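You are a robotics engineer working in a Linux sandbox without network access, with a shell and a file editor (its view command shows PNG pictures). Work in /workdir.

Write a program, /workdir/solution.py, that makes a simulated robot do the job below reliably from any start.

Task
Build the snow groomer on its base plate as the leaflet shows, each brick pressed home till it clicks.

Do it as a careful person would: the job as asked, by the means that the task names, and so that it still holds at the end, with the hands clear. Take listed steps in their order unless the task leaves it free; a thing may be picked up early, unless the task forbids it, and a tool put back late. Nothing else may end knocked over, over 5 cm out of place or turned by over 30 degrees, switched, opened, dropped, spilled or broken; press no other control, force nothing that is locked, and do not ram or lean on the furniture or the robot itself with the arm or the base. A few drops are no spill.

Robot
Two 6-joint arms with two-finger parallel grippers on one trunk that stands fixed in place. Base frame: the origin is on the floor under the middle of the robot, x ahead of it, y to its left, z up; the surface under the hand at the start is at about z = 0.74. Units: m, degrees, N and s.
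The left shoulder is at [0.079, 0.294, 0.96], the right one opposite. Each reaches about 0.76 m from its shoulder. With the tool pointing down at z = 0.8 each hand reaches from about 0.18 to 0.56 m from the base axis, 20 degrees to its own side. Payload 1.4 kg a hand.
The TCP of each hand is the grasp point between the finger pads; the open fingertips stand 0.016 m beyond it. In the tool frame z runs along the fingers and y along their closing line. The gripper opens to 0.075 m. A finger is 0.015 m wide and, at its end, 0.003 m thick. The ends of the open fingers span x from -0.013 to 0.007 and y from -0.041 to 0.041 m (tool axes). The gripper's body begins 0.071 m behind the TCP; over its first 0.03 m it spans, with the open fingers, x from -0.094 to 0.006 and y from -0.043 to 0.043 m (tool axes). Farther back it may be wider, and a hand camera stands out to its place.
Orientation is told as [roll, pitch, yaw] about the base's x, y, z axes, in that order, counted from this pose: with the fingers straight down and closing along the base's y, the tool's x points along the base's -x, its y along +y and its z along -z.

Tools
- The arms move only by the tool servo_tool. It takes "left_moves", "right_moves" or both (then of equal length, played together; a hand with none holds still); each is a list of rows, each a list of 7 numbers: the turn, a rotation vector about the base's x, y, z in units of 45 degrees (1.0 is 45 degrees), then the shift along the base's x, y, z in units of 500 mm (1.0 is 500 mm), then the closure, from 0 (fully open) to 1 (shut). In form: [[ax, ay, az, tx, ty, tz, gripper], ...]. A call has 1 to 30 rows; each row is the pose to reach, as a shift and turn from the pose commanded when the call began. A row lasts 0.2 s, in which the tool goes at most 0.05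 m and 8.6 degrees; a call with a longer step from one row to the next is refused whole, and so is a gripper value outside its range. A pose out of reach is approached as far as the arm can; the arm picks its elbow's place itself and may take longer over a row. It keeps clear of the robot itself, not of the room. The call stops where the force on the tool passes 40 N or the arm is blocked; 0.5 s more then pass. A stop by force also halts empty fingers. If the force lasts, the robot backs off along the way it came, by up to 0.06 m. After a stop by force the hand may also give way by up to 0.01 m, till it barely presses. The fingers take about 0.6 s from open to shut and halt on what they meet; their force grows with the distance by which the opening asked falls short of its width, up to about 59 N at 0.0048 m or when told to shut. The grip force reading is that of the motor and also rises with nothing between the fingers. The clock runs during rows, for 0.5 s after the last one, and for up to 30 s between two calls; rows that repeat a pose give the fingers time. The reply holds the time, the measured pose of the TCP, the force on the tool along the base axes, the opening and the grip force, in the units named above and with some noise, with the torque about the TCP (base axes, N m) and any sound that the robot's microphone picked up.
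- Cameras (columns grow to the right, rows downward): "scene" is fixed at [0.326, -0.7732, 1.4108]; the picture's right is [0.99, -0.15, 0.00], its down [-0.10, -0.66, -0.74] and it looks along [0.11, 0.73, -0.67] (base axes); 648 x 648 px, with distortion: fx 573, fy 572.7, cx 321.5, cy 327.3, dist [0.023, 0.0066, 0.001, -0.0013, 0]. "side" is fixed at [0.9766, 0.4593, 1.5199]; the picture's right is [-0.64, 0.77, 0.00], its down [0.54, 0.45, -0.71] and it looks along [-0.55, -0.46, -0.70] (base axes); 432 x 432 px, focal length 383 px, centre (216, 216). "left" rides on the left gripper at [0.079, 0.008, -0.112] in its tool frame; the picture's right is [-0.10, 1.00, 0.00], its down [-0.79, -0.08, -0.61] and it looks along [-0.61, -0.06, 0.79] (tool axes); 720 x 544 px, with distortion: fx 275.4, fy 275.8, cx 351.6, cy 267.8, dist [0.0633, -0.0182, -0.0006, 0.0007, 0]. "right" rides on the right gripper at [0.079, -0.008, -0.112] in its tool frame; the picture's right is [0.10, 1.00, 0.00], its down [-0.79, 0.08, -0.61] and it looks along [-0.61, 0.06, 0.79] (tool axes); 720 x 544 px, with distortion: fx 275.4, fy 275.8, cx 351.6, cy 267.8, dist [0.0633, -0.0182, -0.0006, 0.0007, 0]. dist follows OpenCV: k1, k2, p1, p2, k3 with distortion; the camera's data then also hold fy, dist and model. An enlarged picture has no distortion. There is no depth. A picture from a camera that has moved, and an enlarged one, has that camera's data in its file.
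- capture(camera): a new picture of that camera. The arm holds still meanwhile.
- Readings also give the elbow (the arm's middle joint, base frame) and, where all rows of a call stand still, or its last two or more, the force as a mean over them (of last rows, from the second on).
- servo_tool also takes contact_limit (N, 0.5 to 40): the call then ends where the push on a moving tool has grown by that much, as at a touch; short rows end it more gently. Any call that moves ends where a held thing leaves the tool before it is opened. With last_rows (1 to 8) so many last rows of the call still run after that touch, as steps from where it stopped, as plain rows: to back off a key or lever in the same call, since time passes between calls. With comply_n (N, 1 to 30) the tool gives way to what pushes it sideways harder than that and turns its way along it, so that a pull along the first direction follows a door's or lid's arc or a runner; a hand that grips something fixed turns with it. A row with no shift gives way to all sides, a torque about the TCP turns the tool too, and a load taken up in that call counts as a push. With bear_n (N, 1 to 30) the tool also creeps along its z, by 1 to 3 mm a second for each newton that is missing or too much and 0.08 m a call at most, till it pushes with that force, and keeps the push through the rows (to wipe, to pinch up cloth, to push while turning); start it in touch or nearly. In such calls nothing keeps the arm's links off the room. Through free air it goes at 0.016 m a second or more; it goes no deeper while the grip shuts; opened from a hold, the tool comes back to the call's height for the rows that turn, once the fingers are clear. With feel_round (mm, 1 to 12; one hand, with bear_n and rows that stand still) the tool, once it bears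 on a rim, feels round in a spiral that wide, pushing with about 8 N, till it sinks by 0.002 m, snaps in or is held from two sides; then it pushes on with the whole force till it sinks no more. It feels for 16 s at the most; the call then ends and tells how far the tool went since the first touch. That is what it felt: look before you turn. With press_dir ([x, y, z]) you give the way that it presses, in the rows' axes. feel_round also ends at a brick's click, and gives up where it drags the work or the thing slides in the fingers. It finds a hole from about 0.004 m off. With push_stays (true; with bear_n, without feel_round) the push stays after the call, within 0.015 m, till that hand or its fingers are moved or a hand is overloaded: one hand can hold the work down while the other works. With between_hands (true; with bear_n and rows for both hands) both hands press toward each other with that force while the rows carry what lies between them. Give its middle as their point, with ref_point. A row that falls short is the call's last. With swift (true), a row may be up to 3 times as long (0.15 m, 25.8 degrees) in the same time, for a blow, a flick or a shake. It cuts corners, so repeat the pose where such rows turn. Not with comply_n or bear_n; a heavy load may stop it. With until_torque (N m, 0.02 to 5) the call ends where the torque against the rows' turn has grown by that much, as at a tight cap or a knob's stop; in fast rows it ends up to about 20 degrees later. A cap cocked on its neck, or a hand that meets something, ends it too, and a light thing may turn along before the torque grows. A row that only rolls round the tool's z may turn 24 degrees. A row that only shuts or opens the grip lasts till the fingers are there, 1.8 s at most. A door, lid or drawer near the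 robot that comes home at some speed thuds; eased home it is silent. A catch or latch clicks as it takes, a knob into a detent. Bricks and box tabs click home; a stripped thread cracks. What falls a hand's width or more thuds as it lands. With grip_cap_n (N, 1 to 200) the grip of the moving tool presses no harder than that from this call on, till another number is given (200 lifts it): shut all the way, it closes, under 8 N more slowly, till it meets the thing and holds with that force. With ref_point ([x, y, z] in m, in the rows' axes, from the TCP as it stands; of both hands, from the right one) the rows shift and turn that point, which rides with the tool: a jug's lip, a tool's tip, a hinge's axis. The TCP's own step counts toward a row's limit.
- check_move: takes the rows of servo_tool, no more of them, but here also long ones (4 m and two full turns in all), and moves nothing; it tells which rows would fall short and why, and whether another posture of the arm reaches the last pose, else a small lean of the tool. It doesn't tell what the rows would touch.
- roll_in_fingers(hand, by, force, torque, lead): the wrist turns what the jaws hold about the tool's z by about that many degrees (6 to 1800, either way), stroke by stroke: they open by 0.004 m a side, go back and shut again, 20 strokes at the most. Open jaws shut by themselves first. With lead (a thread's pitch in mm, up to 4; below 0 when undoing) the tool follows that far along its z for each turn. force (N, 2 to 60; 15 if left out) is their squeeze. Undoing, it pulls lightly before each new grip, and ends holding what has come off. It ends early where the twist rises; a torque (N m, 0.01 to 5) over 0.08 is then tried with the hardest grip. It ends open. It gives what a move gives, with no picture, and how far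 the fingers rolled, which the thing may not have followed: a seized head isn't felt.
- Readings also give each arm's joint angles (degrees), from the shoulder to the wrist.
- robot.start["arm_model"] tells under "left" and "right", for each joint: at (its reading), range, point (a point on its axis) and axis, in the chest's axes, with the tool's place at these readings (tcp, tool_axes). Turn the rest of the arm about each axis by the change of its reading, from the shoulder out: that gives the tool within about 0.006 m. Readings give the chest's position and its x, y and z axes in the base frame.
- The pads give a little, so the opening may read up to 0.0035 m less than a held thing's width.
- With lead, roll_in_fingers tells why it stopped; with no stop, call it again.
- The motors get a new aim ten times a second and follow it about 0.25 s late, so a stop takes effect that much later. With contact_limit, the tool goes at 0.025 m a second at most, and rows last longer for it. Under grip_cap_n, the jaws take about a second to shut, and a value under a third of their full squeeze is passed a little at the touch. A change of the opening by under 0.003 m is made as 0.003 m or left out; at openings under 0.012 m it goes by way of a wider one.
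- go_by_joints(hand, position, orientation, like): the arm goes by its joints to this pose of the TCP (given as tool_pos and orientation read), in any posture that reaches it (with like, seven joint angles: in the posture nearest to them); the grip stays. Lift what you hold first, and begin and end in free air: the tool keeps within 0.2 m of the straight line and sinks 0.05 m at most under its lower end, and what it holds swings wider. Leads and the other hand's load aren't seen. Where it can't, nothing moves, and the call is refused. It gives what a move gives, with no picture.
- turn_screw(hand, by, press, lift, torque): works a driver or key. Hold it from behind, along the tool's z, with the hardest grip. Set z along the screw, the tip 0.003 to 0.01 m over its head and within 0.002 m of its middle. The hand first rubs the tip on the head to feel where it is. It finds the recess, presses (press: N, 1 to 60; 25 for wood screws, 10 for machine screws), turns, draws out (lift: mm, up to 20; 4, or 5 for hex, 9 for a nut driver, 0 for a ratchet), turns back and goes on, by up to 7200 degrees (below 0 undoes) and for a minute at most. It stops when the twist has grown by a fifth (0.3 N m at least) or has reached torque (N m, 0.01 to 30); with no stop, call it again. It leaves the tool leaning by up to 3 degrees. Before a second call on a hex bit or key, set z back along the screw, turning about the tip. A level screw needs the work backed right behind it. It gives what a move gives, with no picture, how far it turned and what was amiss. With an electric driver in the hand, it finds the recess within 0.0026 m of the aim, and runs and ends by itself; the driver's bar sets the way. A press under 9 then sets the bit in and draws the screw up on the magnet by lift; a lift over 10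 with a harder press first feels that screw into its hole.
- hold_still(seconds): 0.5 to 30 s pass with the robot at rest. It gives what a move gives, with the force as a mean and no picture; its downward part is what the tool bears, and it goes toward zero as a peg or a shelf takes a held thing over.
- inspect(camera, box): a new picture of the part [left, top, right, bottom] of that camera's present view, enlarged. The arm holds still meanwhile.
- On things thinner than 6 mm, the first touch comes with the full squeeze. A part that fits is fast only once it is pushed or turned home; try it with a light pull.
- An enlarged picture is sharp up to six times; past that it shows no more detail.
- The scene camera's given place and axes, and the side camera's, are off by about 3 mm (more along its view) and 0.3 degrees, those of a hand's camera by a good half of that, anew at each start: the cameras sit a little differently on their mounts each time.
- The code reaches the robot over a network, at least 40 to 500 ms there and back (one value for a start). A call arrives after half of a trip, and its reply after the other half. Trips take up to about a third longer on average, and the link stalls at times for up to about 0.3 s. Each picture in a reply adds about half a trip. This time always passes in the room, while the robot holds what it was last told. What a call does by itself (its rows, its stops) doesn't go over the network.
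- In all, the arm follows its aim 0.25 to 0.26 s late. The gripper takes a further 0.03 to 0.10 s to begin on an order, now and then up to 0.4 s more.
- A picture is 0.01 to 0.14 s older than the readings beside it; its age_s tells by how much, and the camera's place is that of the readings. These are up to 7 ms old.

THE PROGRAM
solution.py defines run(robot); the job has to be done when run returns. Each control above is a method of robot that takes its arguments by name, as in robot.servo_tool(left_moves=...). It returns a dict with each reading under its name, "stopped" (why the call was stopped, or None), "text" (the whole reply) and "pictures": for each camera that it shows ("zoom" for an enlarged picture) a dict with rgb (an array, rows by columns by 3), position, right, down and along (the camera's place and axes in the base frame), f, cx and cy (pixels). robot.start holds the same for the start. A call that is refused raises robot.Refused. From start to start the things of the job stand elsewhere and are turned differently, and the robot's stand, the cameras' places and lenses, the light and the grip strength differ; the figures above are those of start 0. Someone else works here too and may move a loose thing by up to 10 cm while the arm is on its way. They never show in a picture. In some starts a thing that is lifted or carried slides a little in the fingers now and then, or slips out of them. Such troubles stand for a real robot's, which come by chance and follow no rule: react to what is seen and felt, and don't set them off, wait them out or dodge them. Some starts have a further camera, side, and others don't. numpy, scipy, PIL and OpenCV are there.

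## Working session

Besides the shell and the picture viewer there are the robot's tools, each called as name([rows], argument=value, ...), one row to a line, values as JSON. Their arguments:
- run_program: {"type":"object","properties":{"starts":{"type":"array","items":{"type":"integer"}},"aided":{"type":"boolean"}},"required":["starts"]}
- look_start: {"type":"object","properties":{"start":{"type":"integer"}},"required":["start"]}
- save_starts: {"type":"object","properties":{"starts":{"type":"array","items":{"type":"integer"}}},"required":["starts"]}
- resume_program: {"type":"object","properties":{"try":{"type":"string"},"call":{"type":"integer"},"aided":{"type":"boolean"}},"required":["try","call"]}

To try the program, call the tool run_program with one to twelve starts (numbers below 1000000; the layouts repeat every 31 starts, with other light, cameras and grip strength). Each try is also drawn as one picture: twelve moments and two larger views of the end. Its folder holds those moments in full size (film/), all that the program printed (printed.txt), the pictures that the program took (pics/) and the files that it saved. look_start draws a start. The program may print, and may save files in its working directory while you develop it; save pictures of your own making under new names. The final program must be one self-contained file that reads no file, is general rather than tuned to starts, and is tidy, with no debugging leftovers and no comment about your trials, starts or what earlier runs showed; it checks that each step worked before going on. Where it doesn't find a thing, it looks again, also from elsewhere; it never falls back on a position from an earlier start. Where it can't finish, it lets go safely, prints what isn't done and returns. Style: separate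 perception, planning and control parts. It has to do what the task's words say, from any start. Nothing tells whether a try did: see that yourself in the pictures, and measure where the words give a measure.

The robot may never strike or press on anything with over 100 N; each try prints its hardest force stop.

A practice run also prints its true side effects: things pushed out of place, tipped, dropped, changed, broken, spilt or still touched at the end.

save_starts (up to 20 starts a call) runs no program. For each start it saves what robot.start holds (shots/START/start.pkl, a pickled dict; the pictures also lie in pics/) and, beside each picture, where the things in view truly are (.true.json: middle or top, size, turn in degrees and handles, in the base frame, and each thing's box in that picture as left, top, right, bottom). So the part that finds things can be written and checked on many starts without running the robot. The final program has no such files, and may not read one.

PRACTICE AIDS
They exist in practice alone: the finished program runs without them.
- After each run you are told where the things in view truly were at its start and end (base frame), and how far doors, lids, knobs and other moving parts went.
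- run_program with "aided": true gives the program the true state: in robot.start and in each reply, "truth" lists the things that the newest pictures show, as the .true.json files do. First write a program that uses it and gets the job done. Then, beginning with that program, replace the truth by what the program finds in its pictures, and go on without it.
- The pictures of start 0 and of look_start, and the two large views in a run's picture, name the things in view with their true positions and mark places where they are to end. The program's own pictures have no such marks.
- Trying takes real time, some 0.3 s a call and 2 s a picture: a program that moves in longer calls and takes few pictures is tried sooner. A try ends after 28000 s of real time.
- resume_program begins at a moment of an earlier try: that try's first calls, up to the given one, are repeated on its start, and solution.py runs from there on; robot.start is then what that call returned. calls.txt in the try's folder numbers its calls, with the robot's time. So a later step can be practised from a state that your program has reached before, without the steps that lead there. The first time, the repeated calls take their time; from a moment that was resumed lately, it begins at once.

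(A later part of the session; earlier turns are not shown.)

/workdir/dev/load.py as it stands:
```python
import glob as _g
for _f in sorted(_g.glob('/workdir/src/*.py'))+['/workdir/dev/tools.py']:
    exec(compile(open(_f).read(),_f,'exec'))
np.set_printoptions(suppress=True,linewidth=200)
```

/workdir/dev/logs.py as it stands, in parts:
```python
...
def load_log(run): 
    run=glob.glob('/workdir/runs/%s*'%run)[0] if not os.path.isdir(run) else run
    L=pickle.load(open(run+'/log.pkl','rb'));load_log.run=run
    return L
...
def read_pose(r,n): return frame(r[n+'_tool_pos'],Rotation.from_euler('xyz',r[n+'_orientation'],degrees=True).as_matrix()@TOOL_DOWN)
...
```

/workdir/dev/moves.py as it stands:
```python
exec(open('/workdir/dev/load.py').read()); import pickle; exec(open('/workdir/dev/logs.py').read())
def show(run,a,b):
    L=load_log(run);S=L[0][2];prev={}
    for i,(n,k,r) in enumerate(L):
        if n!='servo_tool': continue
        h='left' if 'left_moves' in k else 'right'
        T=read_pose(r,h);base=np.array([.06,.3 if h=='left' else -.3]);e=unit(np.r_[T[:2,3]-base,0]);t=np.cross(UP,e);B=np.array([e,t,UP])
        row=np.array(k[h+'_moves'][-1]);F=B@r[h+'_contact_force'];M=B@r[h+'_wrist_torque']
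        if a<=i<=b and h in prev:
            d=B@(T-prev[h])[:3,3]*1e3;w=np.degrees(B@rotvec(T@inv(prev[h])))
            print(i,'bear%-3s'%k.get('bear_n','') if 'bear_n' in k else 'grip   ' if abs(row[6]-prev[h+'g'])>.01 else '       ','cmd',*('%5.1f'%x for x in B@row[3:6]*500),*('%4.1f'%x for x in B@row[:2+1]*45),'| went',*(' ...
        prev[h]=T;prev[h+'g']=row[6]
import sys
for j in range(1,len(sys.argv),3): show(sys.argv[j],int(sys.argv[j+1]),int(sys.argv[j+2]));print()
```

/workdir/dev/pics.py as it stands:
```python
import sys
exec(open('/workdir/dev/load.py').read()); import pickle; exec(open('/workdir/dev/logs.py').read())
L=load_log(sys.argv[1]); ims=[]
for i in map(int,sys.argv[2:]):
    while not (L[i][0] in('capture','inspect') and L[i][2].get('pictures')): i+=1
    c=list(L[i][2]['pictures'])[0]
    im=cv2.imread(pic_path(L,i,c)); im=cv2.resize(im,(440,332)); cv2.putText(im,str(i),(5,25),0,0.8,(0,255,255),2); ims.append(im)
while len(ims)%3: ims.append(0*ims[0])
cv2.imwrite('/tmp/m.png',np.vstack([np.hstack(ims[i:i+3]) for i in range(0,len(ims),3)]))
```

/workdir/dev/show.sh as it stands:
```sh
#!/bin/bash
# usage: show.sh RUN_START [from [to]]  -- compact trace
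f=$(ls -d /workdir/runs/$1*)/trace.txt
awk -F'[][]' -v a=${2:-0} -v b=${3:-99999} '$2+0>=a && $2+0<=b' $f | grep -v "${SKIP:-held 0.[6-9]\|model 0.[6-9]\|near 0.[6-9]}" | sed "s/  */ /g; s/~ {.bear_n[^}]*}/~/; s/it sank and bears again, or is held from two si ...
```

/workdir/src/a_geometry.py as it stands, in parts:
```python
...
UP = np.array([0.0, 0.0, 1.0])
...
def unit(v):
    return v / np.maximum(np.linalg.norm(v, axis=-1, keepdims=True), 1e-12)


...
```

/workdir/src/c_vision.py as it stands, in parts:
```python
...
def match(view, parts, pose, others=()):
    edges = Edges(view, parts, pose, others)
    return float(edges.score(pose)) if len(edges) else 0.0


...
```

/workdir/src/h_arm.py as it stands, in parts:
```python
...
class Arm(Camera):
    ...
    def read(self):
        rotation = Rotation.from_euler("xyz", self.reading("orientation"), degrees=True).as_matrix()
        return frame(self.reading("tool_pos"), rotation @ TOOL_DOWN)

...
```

```bash
cd /workdir; grep -n "pop" runs/025_*/trace.txt runs/021_*/trace.txt runs/023_*/trace.txt | cut -c1-170; n=$(grep "pop" runs/025_start116/trace.txt | tail -1 | sed 's/\[\([0-9]*\)\].*/\1/'); python3 dev/moves.py 025_start116 $((n-3)) $((n+22)); grep "press 2 " runs/025_*/trace.txt | awk '{print $7}' | sort -n | awk '{a[NR]=$1} END {for(i=0;i<=10;i++) printf "%s ", a[int(1+i*(NR-1)/10)]; print NR}'
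```

```text
runs/025_start101/trace.txt:242:[531]       ~ {}  heard: pop
runs/025_start101/trace.txt:254:[546]       ~ {}  heard: pop
runs/025_start102/trace.txt:304:[519]       ~ {'bear_n': 15, 'feel_round': 8} it sank and bears again, or is held from two sides the right tool went since the first touch
runs/025_start102/trace.txt:527:[818]       ~ {}  heard: pop
runs/025_start102/trace.txt:535:[828]       ~ {}  heard: pop
runs/025_start104/trace.txt:132:[235]       ~ {'bear_n': 15, 'feel_round': 8}  the right tool went since the first touch: [0.0046, -0.0072, -0.0014] heard: pop
runs/025_start107/trace.txt:171:[303]       ~ {'bear_n': 15, 'feel_round': 8} it sank and bears again, or is held from two sides the right tool went since the first touch
runs/025_start108/trace.txt:197:[314]       ~ {}  heard: pop
runs/025_start109/trace.txt:66:[136]       ~ {}  heard: pop, click
runs/025_start116/trace.txt:99:[204]       ~ {'bear_n': 15, 'feel_round': 8} it sank and bears again, or is held from two sides the left tool went since the first touch: 
runs/025_start116/trace.txt:236:[406]       ~ {}  heard: pop
runs/025_start116/trace.txt:411:[683]       ~ {}  heard: pop
runs/021_start71/trace.txt:115:[210]       ~ {'bear_n': 15, 'feel_round': 8} it sank and bears again, or is held from two sides the right tool went since the first touch:
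runs/021_start71/trace.txt:274:[410]       ~ {}  heard: click, pop
runs/021_start71/trace.txt:342:[500]       ~ {}  heard: pop
runs/021_start81/trace.txt:109:[217]       ~ {'bear_n': 15, 'feel_round': 8} it sank and bears again, or is held from two sides the right tool went since the first touch:
runs/021_start81/trace.txt:114:[220]       ~ {}  heard: click, pop
runs/021_start81/trace.txt:116:[221]       ~ {}  heard: click, pop
runs/021_start85/trace.txt:271:[482]       ~ {}  heard: pop, click
runs/021_start91/trace.txt:141:[267]       ~ {'bear_n': 15, 'feel_round': 8} it sank and bears again, or is held from two sides the right tool went since the first touch:
runs/021_start91/trace.txt:153:[275]       ~ {}  heard: pop
runs/023_start71/trace.txt:165:[274]       ~ {}  heard: click, pop, click
runs/023_start81/trace.txt:56:[128]       ~ {}  heard: pop
runs/023_start91/trace.txt:71:[145]       ~ {}  heard: pop
runs/023_start91/trace.txt:73:[146]       ~ {}  heard: click, pop
681         cmd   0.1  -0.0  -7.7  0.0 -0.0  0.0 | went  -0.2   0.5  -5.2  0.1  0.1  0.0 | F   2.2   0.2   6.4 -0.09  0.00  0.07 
682         cmd  -3.5  -7.6 -12.3 -2.6  1.1  0.4 | went  -0.8  -1.2  -5.0 -0.4  0.1  0.1 | F   2.9  -0.1  14.2 -0.09 -0.04  0.03 click
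683         cmd   4.0   5.5  12.0  1.9 -1.2  0.1 | went   0.9   1.2   2.5  0.2  0.1  0.0 | F   4.0  -0.7   4.0  0.04  0.05  0.03 pop
684 grip    cmd   0.0   0.0   0.0  0.0  0.0  0.0 | went   0.4  -0.7  -1.1 -0.2 -0.1  0.1 | F   1.6  -0.2   0.2  0.05  0.02  0.00 
685         cmd  -0.5   0.1  42.0  0.0  0.0  0.0 | went   0.3   0.5  39.2 -0.1 -0.0  0.0 | F  -0.9   0.8  -0.6  0.06 -0.03 -0.01 
687 grip    cmd  -0.6   0.3   5.1 -8.7 -4.8 -0.3 | went  -2.1  -0.6   6.2 -9.0 -4.5 -0.1 | F   2.1   0.6  -0.4  0.00  0.03  0.03 
689         cmd   2.6   0.8 -10.5  0.1  0.0 -0.2 | went   3.0   0.0  -8.2  0.1 -0.1 -0.3 | F   1.0   0.8  -0.4 -0.00  0.02  0.03 
691         cmd  -0.3   1.1 -26.3  0.0  0.1  0.1 | went   0.1   0.8 -23.4  0.0 -0.0  0.1 | F   3.7  -0.5   7.0  0.01  0.08  0.02 click
692         cmd   1.6   1.2   4.2  0.4 -0.5  0.1 | went   0.5   0.4   0.9  0.1 -0.3 -0.0 | F   0.9  -1.0   1.8  0.02  0.06  0.03 
693         cmd  -0.5   0.1  40.0  0.0  0.0  0.0 | went   1.3  -0.2  37.2  0.0 -0.3  0.1 | F   3.5  -0.2  -0.1 -0.02 -0.00  0.01 
694         cmd -122.8 281.2 115.9 -6.9 -3.7 100.7 | went -121.2 281.3 118.3 -6.8 -3.3 100.3 | F   1.0   0.1   1.7 -0.01 -0.05 -0.03 

-1.7 -0.1 0.4 0.7 1.1 1.5 2.0 2.5 3.1 3.8 10.9 153
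```

```bash
cd /workdir; dev/show.sh 025_start108 519 900 | grep -v "^\[[0-9]*\] found\|press" | head -90
```

```text
[519] short 0
[519] STEP relay red 2x6 brick left 0/32 cost 5.5 from [0.563 0.232] to [0.39 0.07] t=1064
[526] shut 30.8 0.4 -0.0 -1.1 -0.1 0.2 -0.2
[537] STEP BUILD red 2x6 brick right 0/25t cost 2.0 from [0.39 0.069] to [-0.032 0. ] t=1101
[540] near 0.12 -19.6 8.4 -2.3 0.0 -0.1 3.1
[540] MISHAP the red 2x6 brick isn't where it was
[546] STEP relay red 2x6 brick left 0/32 cost 5.1 from [0.364 0.16 ] to [0.35 0.11] t=1129
[551] ~ {'contact_limit': 10} heard: click
[555] MISHAP the left hand shut at 41 mm instead of 32 mm
[557] STEP relay red 2x6 brick left -10/32 cost 5.2 from [0.363 0.159] to [0.35 0.11] t=1155
[562] ~ {'contact_limit': 10} contact
[563] ~ {'contact_limit': 18} contact
[565] MISHAP the left hand touched something on its way down
[567] STEP relay red 2x6 brick left 10/32 cost 5.2 from [0.361 0.159] to [0.35 0.11] t=1172
[572] ~ {'contact_limit': 10} contact
[574] shut 30.8 0.0 0.1 -0.5 0.2 -0.0 0.2
[583] STEP BUILD red 2x6 brick right 0/25t cost 2.0 from [0.349 0.111] to [-0.032 0. ] t=1198
[586] near 0.25 16.6 18.0 -2.7 -0.1 -0.7 4.6
[586] MISHAP the red 2x6 brick isn't where it was
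[648] STEP relay red 2x6 brick left 10/32 cost 5.2 from [0.319 0.161] to [0.35 0.09] t=1322
[655] shut 30.8 -1.0 -0.0 -0.3 0.0 0.2 0.4
[660] ~ {'contact_limit': 10} contact
[665] STEP BUILD red 2x6 brick right 10/25t cost 2.6 from [0.349 0.092] to [-0.032 0. ] t=1356
[668] near 0.41 2.2 5.9 3.4 -1.8 0.0 0.2
[668] MISHAP the red 2x6 brick isn't where it was
[706] STEP BUILD red 2x6 brick right 10/25t cost 2.6 from [0.349 0.093] to [-0.032 0. ] t=1440
[709] near 0.51 1.7 1.8 6.5 -1.1 -0.7 0.6
[711] near 0.50 -0.2 0.7 3.3 -1.3 -0.3 0.3
[713] near 0.56 -0.2 0.3 -0.9 -2.5 -0.5 -0.2
[714] shut 24.1 -2.5 0.2 -0.4 0.3 2.3 -0.0
[720] model 0.02 39.7 -46.5 -1.1 1.9 0.7 -0.4
[720] MISHAP the base plate isn't where it was
[732] STEP relay red 2x6 brick right 35/32 cost 7.1 from [ 0.35 -0.23] to [0.35 0.23] t=1503
[738] shut 30.8 0.1 -0.0 0.1 -0.0 0.0 0.2
[748] STEP BUILD red 2x6 brick left 0/25t cost 2.4 from [0.351 0.234] to [-0.032 0. ] t=1535
[757] shut 24.1 -0.3 -0.0 0.5 -0.0 0.0 0.0
[761] Ew -2.8 3.7 38.0 0.5 0.3 0.3 off 4.81 s 0.85 0.75 F -3.7 0.6 0.6
[763] E -1.8 -4.1 23.7 -1.0 0.0 0.0 off 4.51 s 0.85 0.74 F 4.1 -3.0 -0.1
[765] E -3.2 0.1 10.1 -0.0 0.2 -0.2 off 3.32 s 0.85 0.73 F -2.6 1.4 0.4
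[767] E -3.2 1.8 9.5 0.2 0.2 0.1 off 3.69 s 0.85 0.73 F -4.6 3.0 0.9
[769] E -1.7 -1.3 6.4 -0.3 -0.1 0.1 off 2.18 s 0.85 0.74 F 3.9 -2.3 -0.3
[771] E -0.9 -0.9 6.6 -0.3 -0.1 0.0 off 1.31 s 0.85 0.73 F -0.3 1.2 -0.7
[773] E 0.1 1.9 8.3 0.2 -0.0 -0.1 off 1.95 s 0.85 0.74 F 3.2 -2.1 -0.3
[775] E 0.4 0.3 6.9 -0.0 -0.0 -0.0 off 0.53 s 0.85 0.73 F -2.2 1.6 0.4
[781] DONE short 0 q [34. 59. 46. 74. 90. -8.]
[781] STEP relay white 2x4 brick left 30/32 cost 6.8 from [0.459 0.128] to [0.53 0.19] t=1585
[783] near 0.28 -13.7 -9.8 -1.9 -0.4 0.9 9.7
[783] MISHAP the white 2x4 brick isn't where it was
[865] MISHAP no way on is seen
```

```bash
cd /workdir; python3 dev/pics.py 025_start108 522 533 540 543 548 550 569 571 586 668 709 720
```

```text
(no output)
```

View /tmp/m.png

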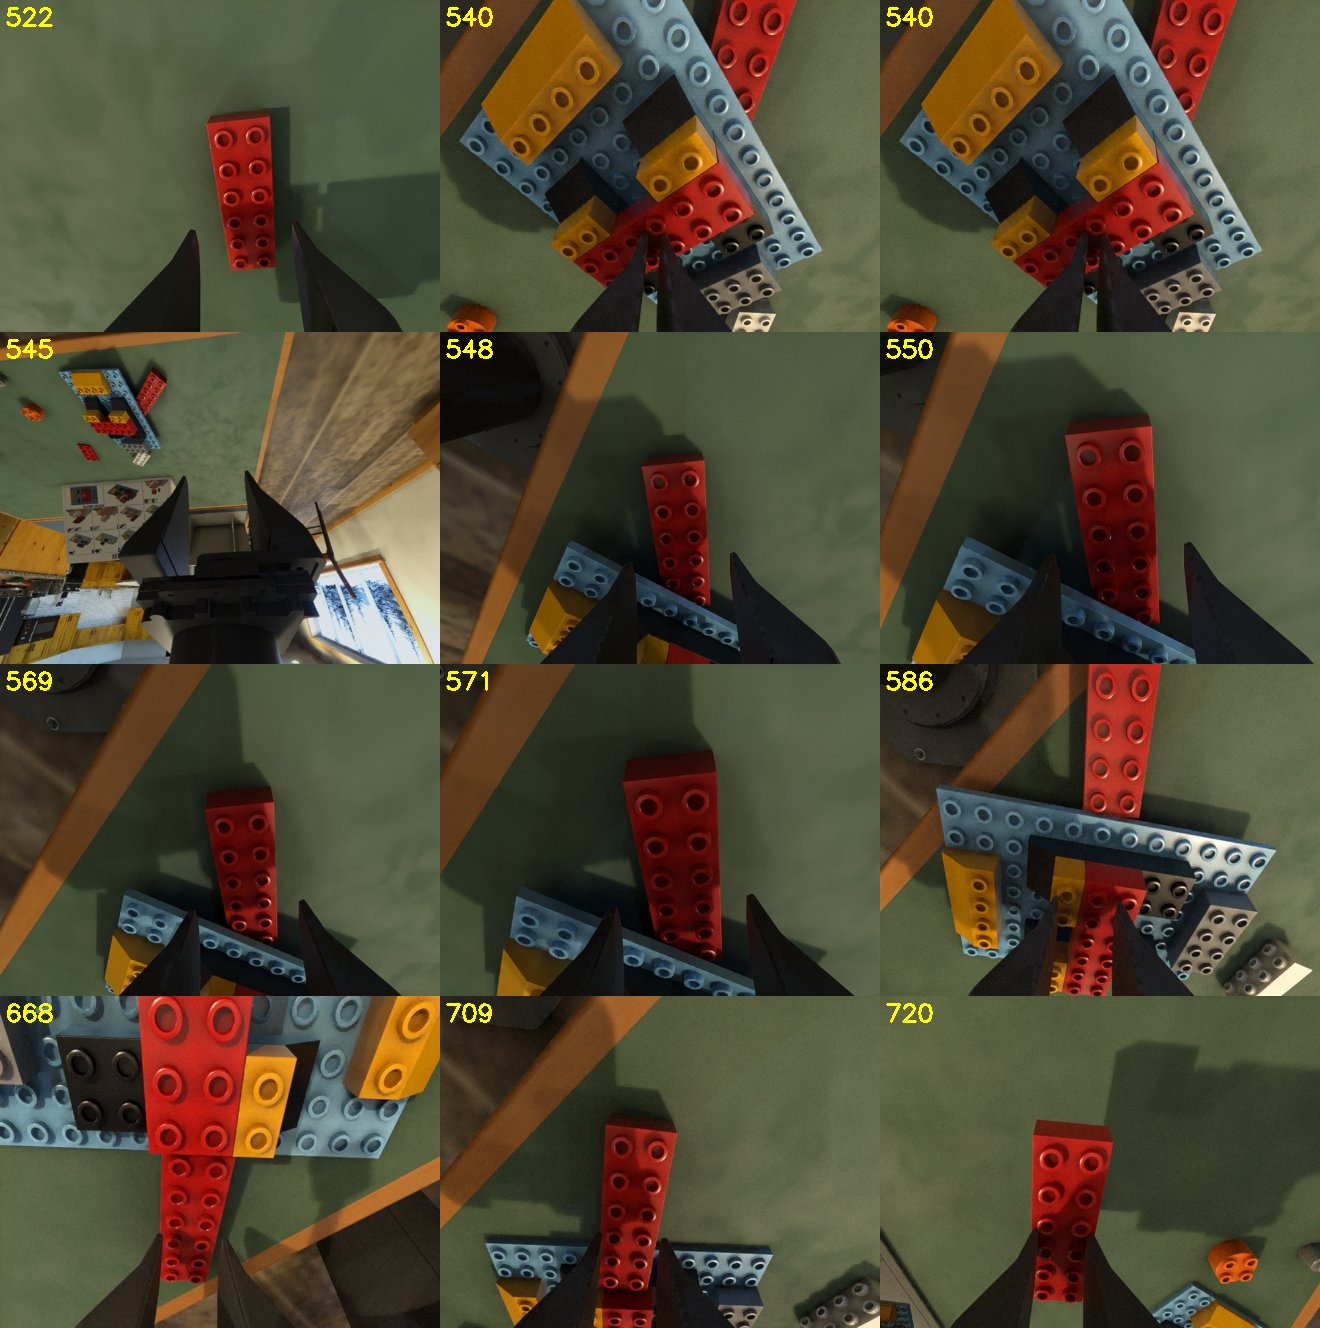

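```bash
cd /workdir; dev/show.sh 025_start107 0 900 | grep "STEP\|MISHAP\|STRAY\|~.*\(left the\|slid\|thud\)" | head -50; SKIP=zzz dev/show.sh 025_start107 | tail -50 | grep -v found | head -50
```

```text
[64] STEP drag right 0/25t cost 3.5 from [ 0.488 -0.055] to [ 0.45 -0.03] t=160
[77] STEP BUILD grey 2x4 brick left 0/32 cost 0.2 from [0.472 0.376] to [-0.08 0. ] t=217
[101] STEP BUILD yellow 2x4 slope right 0/64 cost 0.7 from [ 0.36 -0.115] to [0.08 0. ] t=264
[104] MISHAP the yellow 2x4 slope isn't where it was
[161] MISHAP no way on is seen
[165] STEP BUILD yellow 2x4 slope right -10/64 cost 1.3 from [ 0.357 -0.174] to [0.08 0. ] t=401
[261] STEP drag right 0/25t cost 3.5 from [ 0.467 -0.028] to [ 0.43 -0.07] t=582
[275] STEP BUILD black 2x2 slope right 0/32 cost 0.2 from [ 0.443 -0.331] to [ 0.032 -0.032] t=606
[307] STEP BUILD black 2x2 slope right 10/32 cost 3.3 from [ 0.553 -0.313] to [0.032 0.032] t=658
[343] STEP relay black 2x4 brick right 40/32 cost 4.4 from [ 0.638 -0.131] to [ 0.57 -0.23] t=730
[359] STEP BUILD black 2x4 brick right 0/32 cost 0.2 from [ 0.571 -0.23 ] to [-0.016 -0.032] t=762
[403] STEP relay black 2x4 brick left 30/64 cost 6.8 from [0.621 0.158] to [0.53 0.25] t=861
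[420] STEP BUILD black 2x4 brick left 20/32 cost 2.5 from [0.531 0.249] to [-0.016 0.032] t=895
[453] STEP BUILD yellow 1x2 brick left 20/32 cost 2.2 from [0.415 0.452] to [ 0.024 -0.032] t=944
[500] STEP relay yellow 1x2 brick left 35/32 cost 4.8 from [0.542 0.151] to [ 0.37 -0.23] t=1062
[510] ~ {} the held thing left the tool
[510] MISHAP the yellow 1x2 brick slipped out of the left hand
[513] STRAY yellow 1x2 brick []
[574] MISHAP no way on is seen
[636] MISHAP no way on is seen
[510] MISHAP the yellow 1x2 brick slipped out of the left hand
[513] STRAY yellow 1x2 brick []
[574] MISHAP no way on is seen
[636] MISHAP no way on is seen
[637] FINISH built 7 home 7 t=1333 plate 434.5 -66.5 740.7 0.0 0.0 -88.4
[637] END cpu 278 MB 505
```

```bash
cd /workdir; SKIP=zzz dev/show.sh 025_start107 500 516; python3 dev/moves.py 025_start107 500 513; python3 dev/pics.py 025_start107 502 504 509 513 516 518; dev/show.sh 025_start107 100 165 | head -30 | cut -c1-100
```

```text
[500] model 0.71 -1.2 0.4 0.0 -0.6 -0.5 0.5
[500] DONE short 0 q [ 47. 54. 59. 51. 75. -35.]
[500] STEP relay yellow 1x2 brick left 35/32 cost 4.8 from [0.542 0.151] to [ 0.37 -0.23] t=1062
[502] near 0.90 0.0 -3.7 -2.2 0.6 -0.7 0.0
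[504] near 0.90 -0.5 0.0 0.2 0.0 0.2 -0.0
[506] shut 30.7 -0.9 0.0 -0.4 -0.0 -0.1 -0.3
[509] held 0.83 -2.0 -0.0 0.4 -0.1 0.9 0.6
[510] ~ {} the held thing left the tool
[510] MISHAP the yellow 1x2 brick slipped out of the left hand
[513] STRAY yellow 1x2 brick []
[515] found | missing 1
501         cmd  67.0 269.1 -34.1  2.3 -18.1 154.0 | went  67.2 267.0 -30.7  2.2 -17.5 154.0 | F   0.5   0.1   1.7 -0.05  0.02 -0.03 
503         cmd   3.6   1.3 -13.6  1.2  0.4  0.0 | went   2.7   2.5 -15.5  1.2  0.4 -0.0 | F  -5.9   1.6   0.4 -0.02  0.00  0.02 
505         cmd   1.0  -1.6 -25.9 -0.1  0.0 -0.0 | went   1.5  -1.6 -25.4  0.0  0.1 -0.0 | F  -2.6  -0.3   0.7 -0.02  0.03 -0.02 
506 grip    cmd   0.0   0.0   0.0  0.0  0.0  0.0 | went   1.6   0.3   0.4 -0.0 -0.2  0.3 | F  -3.5   0.9   0.7  0.02 -0.04  0.01 
507         cmd  -0.2   0.0  30.0  0.0  0.0  0.0 | went  -0.6  -0.6  25.7  0.1  0.3 -0.2 | F   0.7   0.7  -0.7 -0.02  0.00  0.00 
508         cmd   0.5   0.6   4.3 -0.1 -0.3  0.2 | went   0.8   0.8   5.2 -0.1 -0.2  0.1 | F  -2.2  -0.2  -0.5 -0.02 -0.03 -0.02 
510         cmd 231.7 -347.4  13.8  1.2 -1.1 -126.4 | went 230.1 -346.9  16.3  1.2 -1.2 -125.6 | F  -0.8   0.1   0.3  0.02 -0.00  0.06 
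511 grip    cmd  -0.2  -0.0  30.0 -0.0  0.0 -0.0 | went  -0.9   0.1  26.6  0.1  0.2  0.1 | F   0.1  -0.0  -0.8  0.02 -0.06 -0.02 
512         cmd   0.7  -0.1   3.4 -0.1 -0.2 -0.1 | went   0.5   0.7   3.9 -0.1 -0.2  0.0 | F   6.1   0.2   0.2 -0.01  0.00  0.00 

[101] DONE short 0 q [32. 49. 73. 59. 90. 64.]
[101] STEP BUILD yellow 2x4 slope right 0/64 cost 0.7 from [ 0.36 -0.115] to [0.08 0. ] t=264
[104] near 0.11 -19.6 9.8 0.9 -0.1 -0.2 -28.7
[104] MISHAP the yellow 2x4 slope isn't where it was
[108] found | missing 1
[111] found | missing 1
[113] found | missing 1
[117] found | missing 1
[119] found | missing 1
[121] found | missing 1
[123] found | missing 1
[127] found | missing 1
[129] found | missing 1
[131] found | missing 1
[134] found | missing 1
[136] found | missing 1
[139] found | missing 1
[142] found | missing 1
[144] found | missing 1
[146] found | missing 1
[149] found | missing 1
[151] found | missing 1
[153] found | missing 1
[157] found | missing 1
[159] found | missing 1
[161] found | missing 1
[161] MISHAP no way on is seen
[165] found yellow 2x4 slope 0.80/-0.4 | missing 0
[165] STEP BUILD yellow 2x4 slope right -10/64 cost 1.3 from [ 0.357 -0.174] to [0.08 0. ] t=401
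```

View /tmp/m.png

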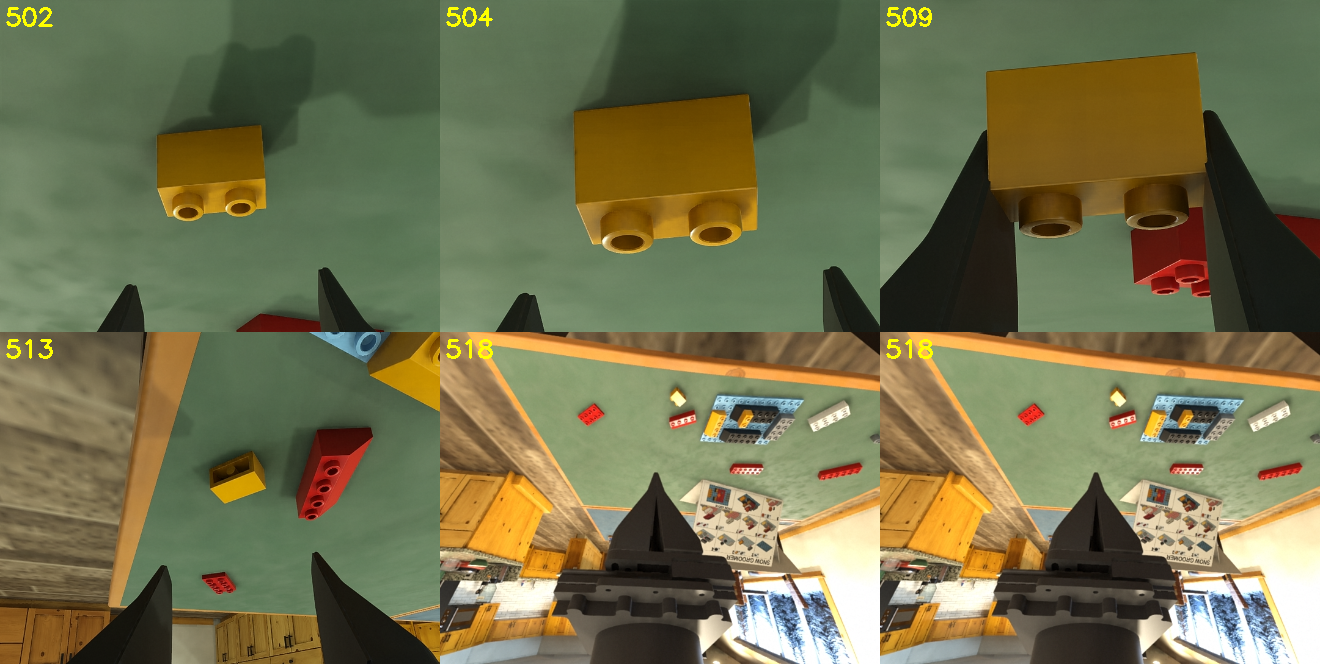

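```bash
cd /workdir
cat > dev/lag.py <<'E'
exec(open('/workdir/dev/load.py').read()); import pickle,sys,re; exec(open('/workdir/dev/logs.py').read())
rows=[]
for f in sorted(sum([glob.glob('/workdir/runs/%s*/trace.txt'%r) for r in sys.argv[1:]],[])):
    try: L=load_log(os.path.dirname(f))
    except Exception: continue
    T=open(f).read().split('\n');first=None;E={}
    for l in T:
        m=re.match(r'\[(\d+)\]\s+E(w?) (.*?) \|',l)
        if m: E[int(m[1])]=np.array(m[3].split(),float)
    seen=False
    for l in T:
        if 'STEP' in l: seen=False
        m=re.match(r'\[(\d+)\]\s+press 18',l)
        if m and not seen:
            seen=True;i=int(m[1])-1
            if i>=len(L)-2 or L[i][0]!='servo_tool': continue
            h='left' if 'left_moves' in L[i][1] else 'right';seq=[];j=i;cum=np.zeros(3)
            T0=read_pose(L[i][2],h);e=unit(np.r_[T0[:2,3]-[.06,.3 if h=='left' else -.3],0]);B=np.array([e,np.cross(UP,e),UP])
            while True:
                n,k,r=L[j]
                if n=='servo_tool':
                    if r['stopped']: break
                    seq.append((B@(read_pose(r,h)[:3,3]+cum)*1e3,'m',B@r[h+'_contact_force']));d=np.array(k[h+'_moves'][-1][3:6])*.5;cum=cum+d
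                    if np.linalg.norm(d)>.012 and j<i: break
                elif h+'_tool_pos' in r: seq.append((B@(read_pose(r,h)[:3,3]+cum)*1e3,'p',None))
                j-=1
            seq=seq[::-1];P=np.array([s[0] for s in seq if s[1]=='m'])
            if len(P)>=2: rows.append(dict(land=P[-1],hover=P[:-1],bend=L[i][2][h+'_joint angles'][3],F=seq[-1][2],Fb=[s[2] for s in seq if s[1]=='m'][-2],pic=[s[0] for s in seq if s[1]=='p'],run=f))
print(len(rows))
for name,g in(('last',lambda r:r['hover'][-1]),('mean',lambda r:r['hover'].mean(0)),('first',lambda r:r['hover'][0]),('half',lambda r:(r['hover'][-1]+r['hover'].mean(0))/2)):
    for lo,hi in((1,2),(3,9)):
        d=np.array([r['land']-g(r) for r in rows if lo<=len(r['hover'])<=hi]);print(name,lo,hi,len(d),'mean',d.mean(0).round(2),'sd',d.std(0).round(2),'mad',(1.48*np.median(abs(d-np.median(d,0)),0)).round(2))
d=np.array([r['land']-r['hover'][-1] for r in rows]);X=np.array([[1,r['Fb'][0],r['Fb'][2],(r['hover'][-1]-r['hover'].mean(0))[0]] for r in rows])
c=np.linalg.lstsq(X,d[:,0],rcond=None)[0];print('regress',c.round(2),(d[:,0]-X@c).std().round(2))
b=np.array([r['bend'] for r in rows]);print(np.percentile(b,[0,25,50,75,100]))
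for lo,hi in((0,55),(55,70),(70,85),(85,180)):
    k=(b>=lo)&(b<hi);print(lo,hi,k.sum(),d[k].mean(0).round(2),d[k].std(0).round(2),'hover sd',np.sqrt(np.mean([r['hover'].var(0,ddof=1) for r,x in zip(rows,k) if x and len(r['hover'])>1],0)).round(2))
print('F at land',np.percentile([r['F'][2] for r in rows],[10,50,90]))
E
python3 dev/lag.py 021 025; grep -h "slipped\|slid" runs/019*/trace.txt runs/021*/trace.txt runs/023*/trace.txt runs/025*/trace.txt | cut -c1-120; grep -c "slipped" runs/019*/trace.txt runs/021*/trace.txt runs/025*/trace.txt | grep -v ":0"
```

```text
156
last 1 2 47 mean [ 0.07 -0.05  2.88] sd [0.52 0.36 0.49] mad [0.51 0.31 0.61]
last 3 9 109 mean [-0.12  0.    2.95] sd [0.71 0.41 0.6 ] mad [0.68 0.39 0.63]
mean 1 2 47 mean [ 0.12 -0.04  2.66] sd [0.45 0.38 0.52] mad [0.34 0.32 0.41]
mean 3 9 109 mean [-0.04 -0.07  2.39] sd [0.55 0.49 0.76] mad [0.58 0.45 0.65]
first 1 2 47 mean [ 0.18 -0.02  2.45] sd [0.46 0.52 0.79] mad [0.33 0.34 0.76]
first 3 9 109 mean [0.11 0.02 1.62] sd [0.73 0.76 1.3 ] mad [0.76 0.68 1.05]
half 1 2 47 mean [ 0.1  -0.04  2.77] sd [0.48 0.35 0.46] mad [0.45 0.34 0.44]
half 3 9 109 mean [-0.08 -0.03  2.67] sd [0.58 0.4  0.62] mad [0.59 0.42 0.62]
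regress [-0.01 -0.03 -0.16 -0.88] 0.5
[ 44.3  63.8  72.2  85.7 116.1]
0 55 10 [-0.03  0.18  3.34] [0.67 0.42 0.51] hover sd [0.66 0.42 1.38]
55 70 60 [-0.06 -0.07  2.95] [0.66 0.39 0.5 ] hover sd [0.6  0.44 0.91]
70 85 46 [-0.04  0.02  2.98] [0.67 0.4  0.63] hover sd [0.6  0.43 0.82]
85 180 40 [-0.1  -0.01  2.74] [0.64 0.36 0.52] hover sd [0.56 0.44 0.67]
F at land [2.7  5.05 7.3 ]
[510] MISHAP the yellow 1x2 brick slipped out of the left hand
runs/025_start107/trace.txt:1
```

```bash
cd /workdir; grep -c "left the tool" runs/0{17,18,19,21,23,25}*/trace.txt | grep -v ":0"; grep -h "left the tool" runs/0{17,18,19,21,23,25}*/trace.txt | cut -c1-140; for r in 021_start91 021_start70; do echo $r; dev/show.sh $r | grep -B6 -A3 -m2 "MISHAP" | cut -c1-120; done; grep -h "   held " runs/0{21,25}*/trace.txt | awk '{d=sqrt($4*$4+$5*$5+$6*$6); r=sqrt($7*$7+$8*$8+$9*$9); if (d>3.5||r>4) print}' | head -30
```

```text
runs/021_start70/trace.txt:1
runs/025_start107/trace.txt:1
[103]       ~ {} the held thing left the tool
[510]       ~ {} the held thing left the tool
021_start91
[55] STEP relay red 2x6 brick right 10/32 cost 3.9 from [ 0.543 -0.224] to [ 0.55 -0.41] t=111
[62] shut 30.7 -0.2 0.0 2.0 0.1 0.1 0.5
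[72] STEP relay red 2x4 slope right 0/64 cost 4.4 from [ 0.431 -0.093] to [0.43 0.07] t=154
[79] shut 62.5 -0.8 0.1 -2.0 0.3 -0.3 -0.2
[87] STEP drag right 30/25t cost 4.3 from [ 0.623 -0.045] to [ 0.47 -0.17] t=185
[89] model 0.52 63.8 -14.3 -1.4 -1.1 1.6 -0.2
[89] MISHAP the right hand doesn't reach far enough
[89] STEP drag right 40/25t cost 4.9 from [ 0.686 -0.027] to [ 0.47 -0.17] t=190
[96] shut 24.4 -0.5 -0.0 -0.3 -0.0 -0.2 -0.1
[98] press 2 F 2.7 0.8 -0.2 T -0.01 -0.04 -0.01
--
[142] press 18 F 3.8 0.0 17.6 T 0.0 -0.01 -0.04
[143] ~ {} heard: click
[143] press 30 F 2.9 0.0 28.0 T -0.21 0.22 -0.01
[144] press 4 F 0.9 -0.3 2.6 T 0.06 -0.03 -0.04
[148] DONE short 0 q [ 7. 60. 54. 75. 90. 12.]
[148] STEP relay yellow 2x4 slope right 45/64 cost 8.0 from [ 0.701 -0.39 ] to [ 0.47 -0.57] t=307
[155] MISHAP the right hand touched something on its way down
[157] found | missing 0
[157] STEP relay yellow 2x4 slope right 45/64 cost 8.0 from [ 0.699 -0.388] to [ 0.47 -0.57] t=325
[163] shut 62.5 -0.1 0.0 1.1 -0.1 -0.3 -0.3
021_start70
[55] SHADE black [ 0.37 -0.38] -1.25 -1.4 -1.3 -1.2 -0.7
[55] SHADE black [ 0.41 -0.06] -1.24 -1.3 -1.3 -1.3 -1.3 -1.2 -1.2 -1.2 -1.2 -1.2 -1.1 -1.1 -1.1 -1.0
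[55] SHADE white [0.37 0.02] 0.31 0.2 0.2 0.3 0.3 0.3 0.3 0.3 0.4
[55] SHADE grey [0.56 0.14] -0.23 -0.2
[55] STEP relay red 2x6 brick right 10/32 cost 4.1 from [ 0.538 -0.206] to [ 0.39 -0.51] t=114
[58] near 0.27 9.9 -10.2 -0.8 -0.1 -2.1 -2.6
[58] MISHAP the red 2x6 brick isn't where it was
[65] found black 2x2 slope 0.80/-1.2, black 2x2 slope 0.65/-1.2, red 2x6 0.79/-0.6, black 2x2 slope 0.64/-1.3 | missing 
[65] STEP relay red 2x6 brick right 20/32 cost 4.2 from [ 0.544 -0.229] to [ 0.61 -0.33] t=143
[71] shut 30.8 1.6 -0.0 0.3 -0.1 0.3 0.3
[77] ~ {'contact_limit': 10} contact
[78] ~ {'contact_limit': 18} contact
[79] MISHAP something is in the way of the red 2x6 brick
[87] found | missing 0
[87] STEP drag right 20/25t cost 3.9 from [ 0.57 -0.075] to [ 0.47 -0.19] t=196
[100] shut 24.4 1.4 -0.1 -0.6 -0.2 -0.5 -0.0
[453]    held 0.66 0.0 0.0 -1.9 0.3 -4.0 -0.0
[813]    held 0.57 1.5 0.6 -3.9 1.1 2.9 0.0
[110]    held 0.80 0.1 5.2 0.4 -0.6 -0.1 -1.1
[259]    held 0.56 2.7 -0.8 11.5 3.9 2.0 0.3
[261]    held 0.62 3.2 -3.3 -4.0 -1.4 -0.0 0.3
[643]    held 0.47 3.1 0.8 -3.8 -0.2 1.7 0.3
[551]    held 0.81 -0.0 0.2 -1.1 -0.0 -4.0 -0.2
[166]    held 0.69 3.8 -0.2 3.9 -0.3 -0.3 -0.3
[653]    held 0.69 3.7 0.5 0.3 -0.1 -0.2 1.0
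[748]    held 0.61 1.0 0.2 -3.4 -0.1 3.8 0.0
[215]    held 0.39 2.9 0.3 -6.2 0.7 4.4 0.4
[522]    held 0.78 -0.0 -0.3 1.5 -4.3 0.4 0.1
[140]    held 0.41 3.5 0.7 7.5 -0.8 9.5 -2.9
[142]    held 0.36 -3.0 -1.3 -9.4 0.2 -2.6 -0.1
[237]    held 0.55 0.1 0.8 0.8 7.5 0.3 0.2
[242]    held 0.34 3.3 3.4 10.3 7.9 -0.5 1.0
[244]    held 0.47 2.8 2.9 8.2 8.3 0.2 0.2
```

```bash
cd /workdir; dev/show.sh 021_start70 | grep "STEP\|MISHAP\|left the\|thud" | sed -n 6,24p| cut -c1-110; dev/show.sh 021_start91 | grep "STEP\|MISHAP\|left the\|thud" | tail -12| cut -c1-110; SKIP=zzz dev/show.sh 025_start101 225 262; python3 dev/pics.py 025_start101 232 236 243 248 250 258
```

```text
[103] ~ {} the held thing left the tool
[107] STEP drag right 0/25t cost 3.5 from [ 0.505 -0.187] to [ 0.47 -0.19] t=235
[120] STEP relay grey 2x4 brick left 20/32 cost 4.0 from [0.56 0.139] to [ 0.49 -0.01] t=259
[137] STEP BUILD grey 2x4 brick right 0/32 cost 0.3 from [ 0.491 -0.011] to [-0.08 0. ] t=297
[143] MISHAP the right hand doesn't reach far enough
[143] STEP BUILD grey 2x4 brick right -10/32 cost 2.8 from [0.498 0.001] to [-0.08 0. ] t=316
[145] MISHAP the right hand doesn't reach far enough
[145] STEP BUILD grey 2x4 brick right 20/64 cost 3.0 from [0.5 0.004] to [-0.08 0. ] t=319
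[167] STEP relay yellow 2x4 slope left 0/64 cost 4.6 from [0.406 0.132] to [0.37 0.11] t=360
[184] STEP BUILD yellow 2x4 slope right 0/64 cost 0.7 from [0.369 0.11 ] to [0.08 0. ] t=395
[216] STEP BUILD black 2x2 slope right 0/32 cost 0.3 from [ 0.335 -0.05 ] to [ 0.032 -0.032] t=472
[259] STEP relay black 2x4 brick right -10/32 cost 4.2 from [ 0.369 -0.384] to [ 0.57 -0.43] t=574
[275] STEP BUILD black 2x2 slope right 0/32 cost 0.2 from [ 0.357 -0.412] to [0.032 0.032] t=604
[278] MISHAP the black 2x2 slope isn't where it was
[285] STEP BUILD black 2x2 slope right -10/32 cost 0.8 from [ 0.581 -0.345] to [0.032 0.032] t=624
[287] MISHAP the right hand doesn't reach far enough
[287] STEP relay black 2x2 slope right 20/32 cost 4.8 from [ 0.6 -0.348] to [ 0.43 -0.43] t=634
[296] MISHAP the right hand touched something on its way down
[298] STEP BUILD black 2x2 slope right 0/32 cost 1.5 from [ 0.581 -0.349] to [0.032 0.032] t=656
[519] STEP BUILD red 2x6 brick right 0/32 cost 0.8 from [ 0.551 -0.412] to [0. 0.] t=1008
[567] STEP relay red 2x6 brick left 35/32 cost 8.9 from [0.579 0.424] to [ 0.53 -0.01] t=1112
[584] STEP BUILD red 2x6 brick right -10/25t cost 3.6 from [ 0.532 -0.011] to [-0.032 0. ] t=1149
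[619] STEP BUILD white 2x4 brick right 0/32 cost 0.2 from [ 0.424 -0.02 ] to [0. 0.] t=1211
[644] STEP relay red 2x4 plate right 50/64 cost 6.0 from [ 0.725 -0.245] to [ 0.57 -0.35] t=1251
[660] STEP BUILD red 2x4 plate right 0/32 cost 0.9 from [ 0.577 -0.351] to [0. 0.] t=1280
[683] STEP BUILD red 2x4 slope right 0/64 cost 0.8 from [0.43 0.069] to [-0.032 0. ] t=1318
[719] STEP relay grey round brick left 0/16 cost 3.4 from [0.455 0.158] to [0.41 0.07] t=1382
[736] STEP BUILD grey round brick right 0/16 cost 0.2 from [0.41 0.069] to [-0.024 -0.024] t=1416
[774] MISHAP the grey round brick isn't in its seat
[780] MISHAP no way on is seen
[784] MISHAP no way on is seen
[226] E 1.2 0.9 6.0 0.0 0.0 0.0 off 1.48 s 0.54 0.76 F 1.2 0.2 0.0
[228] E 2.3 -0.8 5.2 -0.2 -0.1 0.0 off 2.40 s 0.54 0.75 F 0.4 -0.6 -0.2
[230] E 2.2 -0.7 5.5 0.1 0.0 0.0 off 2.37 s 0.54 0.75 F 2.4 0.9 -0.6
[232] press 18 F 1.5 0.1 17.3 T -0.08 0.37 -0.02
[233] press 30 F 6.3 1.5 28.0 T -0.12 0.52 -0.04
[234] E 1.2 0.7 4.2 0.5 0.2 0.4 off 1.40 s 0.54 0.76 F 6.3 1.5 28.0
[235] press 9 F 2.1 0.2 11.4 T 0.11 -0.09 -0.03
[236] ~ went: [0.0002, -0.0054, -0.0021]
[236] feel F 2.4 3.8 11.2 dt 16.8
[237] model 0.66 11.5 4.0 2.6 1.3 -0.2 -1.2
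[237] Ew -0.0 -0.3 2.2 -8.5 -0.8 -0.1 off 0.41 s 0.54 0.66 F 2.4 3.8 11.2
[238] E -0.1 -0.3 2.1 -8.5 -0.8 -0.1 off 0.35 s 0.54 0.75 F 2.4 3.8 11.2
[239] press 18 F 0.3 2.8 15.8 T -0.11 0.13 -0.04
[240] press 30 F 0.3 4.3 28.0 T -0.05 -0.02 -0.03
[241] E -0.0 -0.3 1.8 -8.1 -0.9 -0.1 off 0.39 s 0.54 0.76 F 0.3 4.3 28.0
[242] press 36 F 3.4 5.3 29.9 T -0.13 0.09 -0.08
[243] ~ {} the force on the tool passed its limit at 40 N (the readings are from after the stop)
[243] press 46 F 0.1 1.6 19.9 T 0.11 -0.03 -0.06
[244] press 2 F -3.4 -0.2 2.6 T 0.11 -0.04 0.07
[248] model 0.63 1.4 4.2 -3.0 -0.3 -0.2 0.6
[248] DONE short 1 q [ 18. 32. 101. 42. 88. -54.]
[248] TAMP right [ 24. -32. 46.] 0/0t
[250] model 0.64 -17.5 1.7 -3.1 -0.6 -0.4 -0.1
[254] press 18 F 2.0 1.1 6.9 T -0.01 0.11 0.05
[255] press 2 F -1.8 0.1 3.3 T 0.02 0.0 0.0
[256] short 1
[257] model 0.67 11.7 -5.2 -3.4 -0.7 -0.7 0.6
[257] seat black 2x2 slope -2.2 -3.0 -11.9 -0.4 -0.2 -0.1
[257] MISHAP the black 2x2 slope isn't in its seat
[259] STRAY black 2x2 slope []
```

View /tmp/m.png

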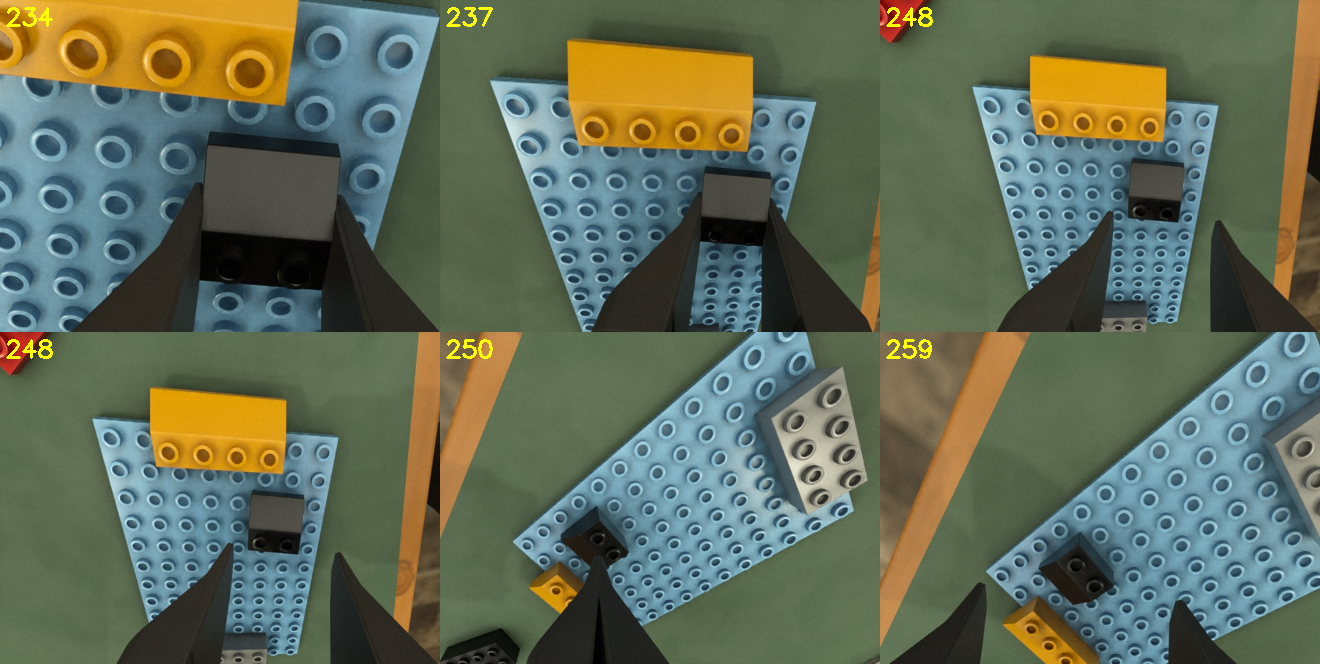

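```bash
cd /workdir; cat dev/fits.py dev/capture.py; grep -n "def overlay" -A14 dev/tools.py; ls *.pkl /tmp/*.pkl 2>/dev/null
```

```text
# offline plate-fit cases (exec after load.py)
exec(open('/workdir/dev/logs.py').read())
SH={s.name:s for s in [BASE_PLATE]+[x.shape for x in LEAFLET]}
def cases(run):
    D=pickle.load(open('/workdir/data/fits_%s.pkl'%run,'rb'));L=load_log(run)
    files=sorted((f for f in glob.glob(load_log.run+'/pics/*.png') if '/000_' not in f),key=lambda f:int(os.path.basename(f).split('_')[0]))
    idx=np.cumsum([0]+[bool(x[2].get('pictures')) for x in L[1:]])
    for d in D:
        i=d['i'];P=L[i][2].get('pictures')
        if not P: continue
        def view(d=d,P=P,i=i):
            p=dict(list(P.values())[0],rgb=cv2.imread(files[idx[i]-1])[:,:,::-1].copy());v=View(p);v.pose=d['pose'];v.blockers=d['blockers'];return v
        d['parts']=[(SH[n],p) for n,p in d['parts']];d['others']=[(SH[n],p) for n,p in d['others']];d['view']=view
        yield d
import sys,re,glob,numpy as np
D=[];C=[]
for d in sorted(glob.glob('/workdir/runs/%s*'%sys.argv[1])):
    L=[l for l in open(d+'/trace.txt') if re.search(r'   E |bear \d|click|PUSH|STEP|TAMP',l)]
    for i,l in enumerate(L):
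        E=lambda l:np.array(l.split('E ')[1].split()[:6]+[l.split('off ')[1].split()[0]],float)
        if ' E ' in l and i+2<len(L) and E(l)[2]>3.8 and abs(float(l.split()[-1]))<3:
            n=L[i+1]
            if ('bear 30' in n or "'bear_n': 30" in n or 'PUSH' in n):
                nx=[x for x in L[i+1:i+5] if ' E ' in x or 'click' in x or 'STEP' in x][:2]
                ok='click' in nx[0] or (' E ' in nx[-1] and E(nx[-1])[2]<3)
                D.append((E(l)[6],E(l)[2],ok,*(E(nx[-1])[:2]-E(l)[:2] if not ok and ' E ' in nx[-1] else (np.nan,)*2)))
            elif ' E ' in n and int(n[1:n.index(']')])-int(l[1:l.index(']')])==2 and E(l)[2]<12: C.append((E(l)[6],E(n)[6]))
D=np.array(D,float);C=np.array(C)
for a,b in((0,.4),(.4,.6),(.6,.8),(.8,1),(1,1.3),(1.3,9)):
    k=(D[:,0]>=a)&(D[:,0]<b);print('off %.1f-%.1f n %d hit %.2f'%(a,b,k.sum(),D[k,2].mean()))
for a,b in((0,5.5),(5.5,7.5),(7.5,20)):
    k=(D[:,1]>=a)&(D[:,1]<b);print('z %.1f-%.1f n %d hit %.2f'%(a,b,k.sum(),D[k,2].mean()),'drift of misses',np.nanmedian(np.hypot(D[k,3],D[k,4])).round(2))
for a,b in((0,1.3),(1.3,2),(2,3),(3,20)):
    k=(C[:,0]>=a)&(C[:,0]<b);print('correct from %.1f-%.1f n %d ->'%(a,b,k.sum()),np.percentile(C[k,1],[25,50,75]).round(2))
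8:def overlay(view,items,others=(),k=2,crop=None):
9-    im=cv2.resize(view.rgb[:,:,::-1],None,fx=k,fy=k,interpolation=cv2.INTER_CUBIC)
10-    im=(255*(im/255.)**.7).astype(np.uint8);allp=[]
11-    for i,(parts,pose) in enumerate(items):
12-        oth=list(others)+[(s,p2@p) for j,(pp,p2) in enumerate(items) if j!=i for s,p in pp]
13-        e=Edges(view,parts,pose,oth)
14-        u=(view.project(apply(pose,e.points))+.5)*k-.5;allp.append(u)
15-        for x in u: cv2.circle(im,tuple(np.round(x*8).astype(int)),6,[(0,255,0),(255,0,255),(0,255,255)][i%3],-1,cv2.LINE_AA,3)
16-    if crop is not None and len(allp[-1]):
17-        c=allp[-1].mean(0).astype(int);im=cv2.getRectSubPix(im,crop,(float(c[0]),float(c[1])))
18-    return im
19-def fmt(T): return np.r_[T[:3,3]*1e3,np.degrees(rotvec(T))].round(2).tolist()
20-LOG=[]
21-_init=Link.__init__
22-def _start(self,robot):
/tmp/R.pkl
/tmp/ev_62.pkl
/tmp/ev_63.pkl
/tmp/k.pkl
/tmp/sh36.pkl
/tmp/sh37.pkl
/tmp/sh40.pkl
/tmp/sh53.pkl
/tmp/sh62.pkl
/tmp/sh63.pkl
/tmp/sh64.pkl
/tmp/sh65.pkl
/tmp/sh66.pkl
/tmp/sh67.pkl
/tmp/sh68.pkl
/tmp/sh69.pkl
```

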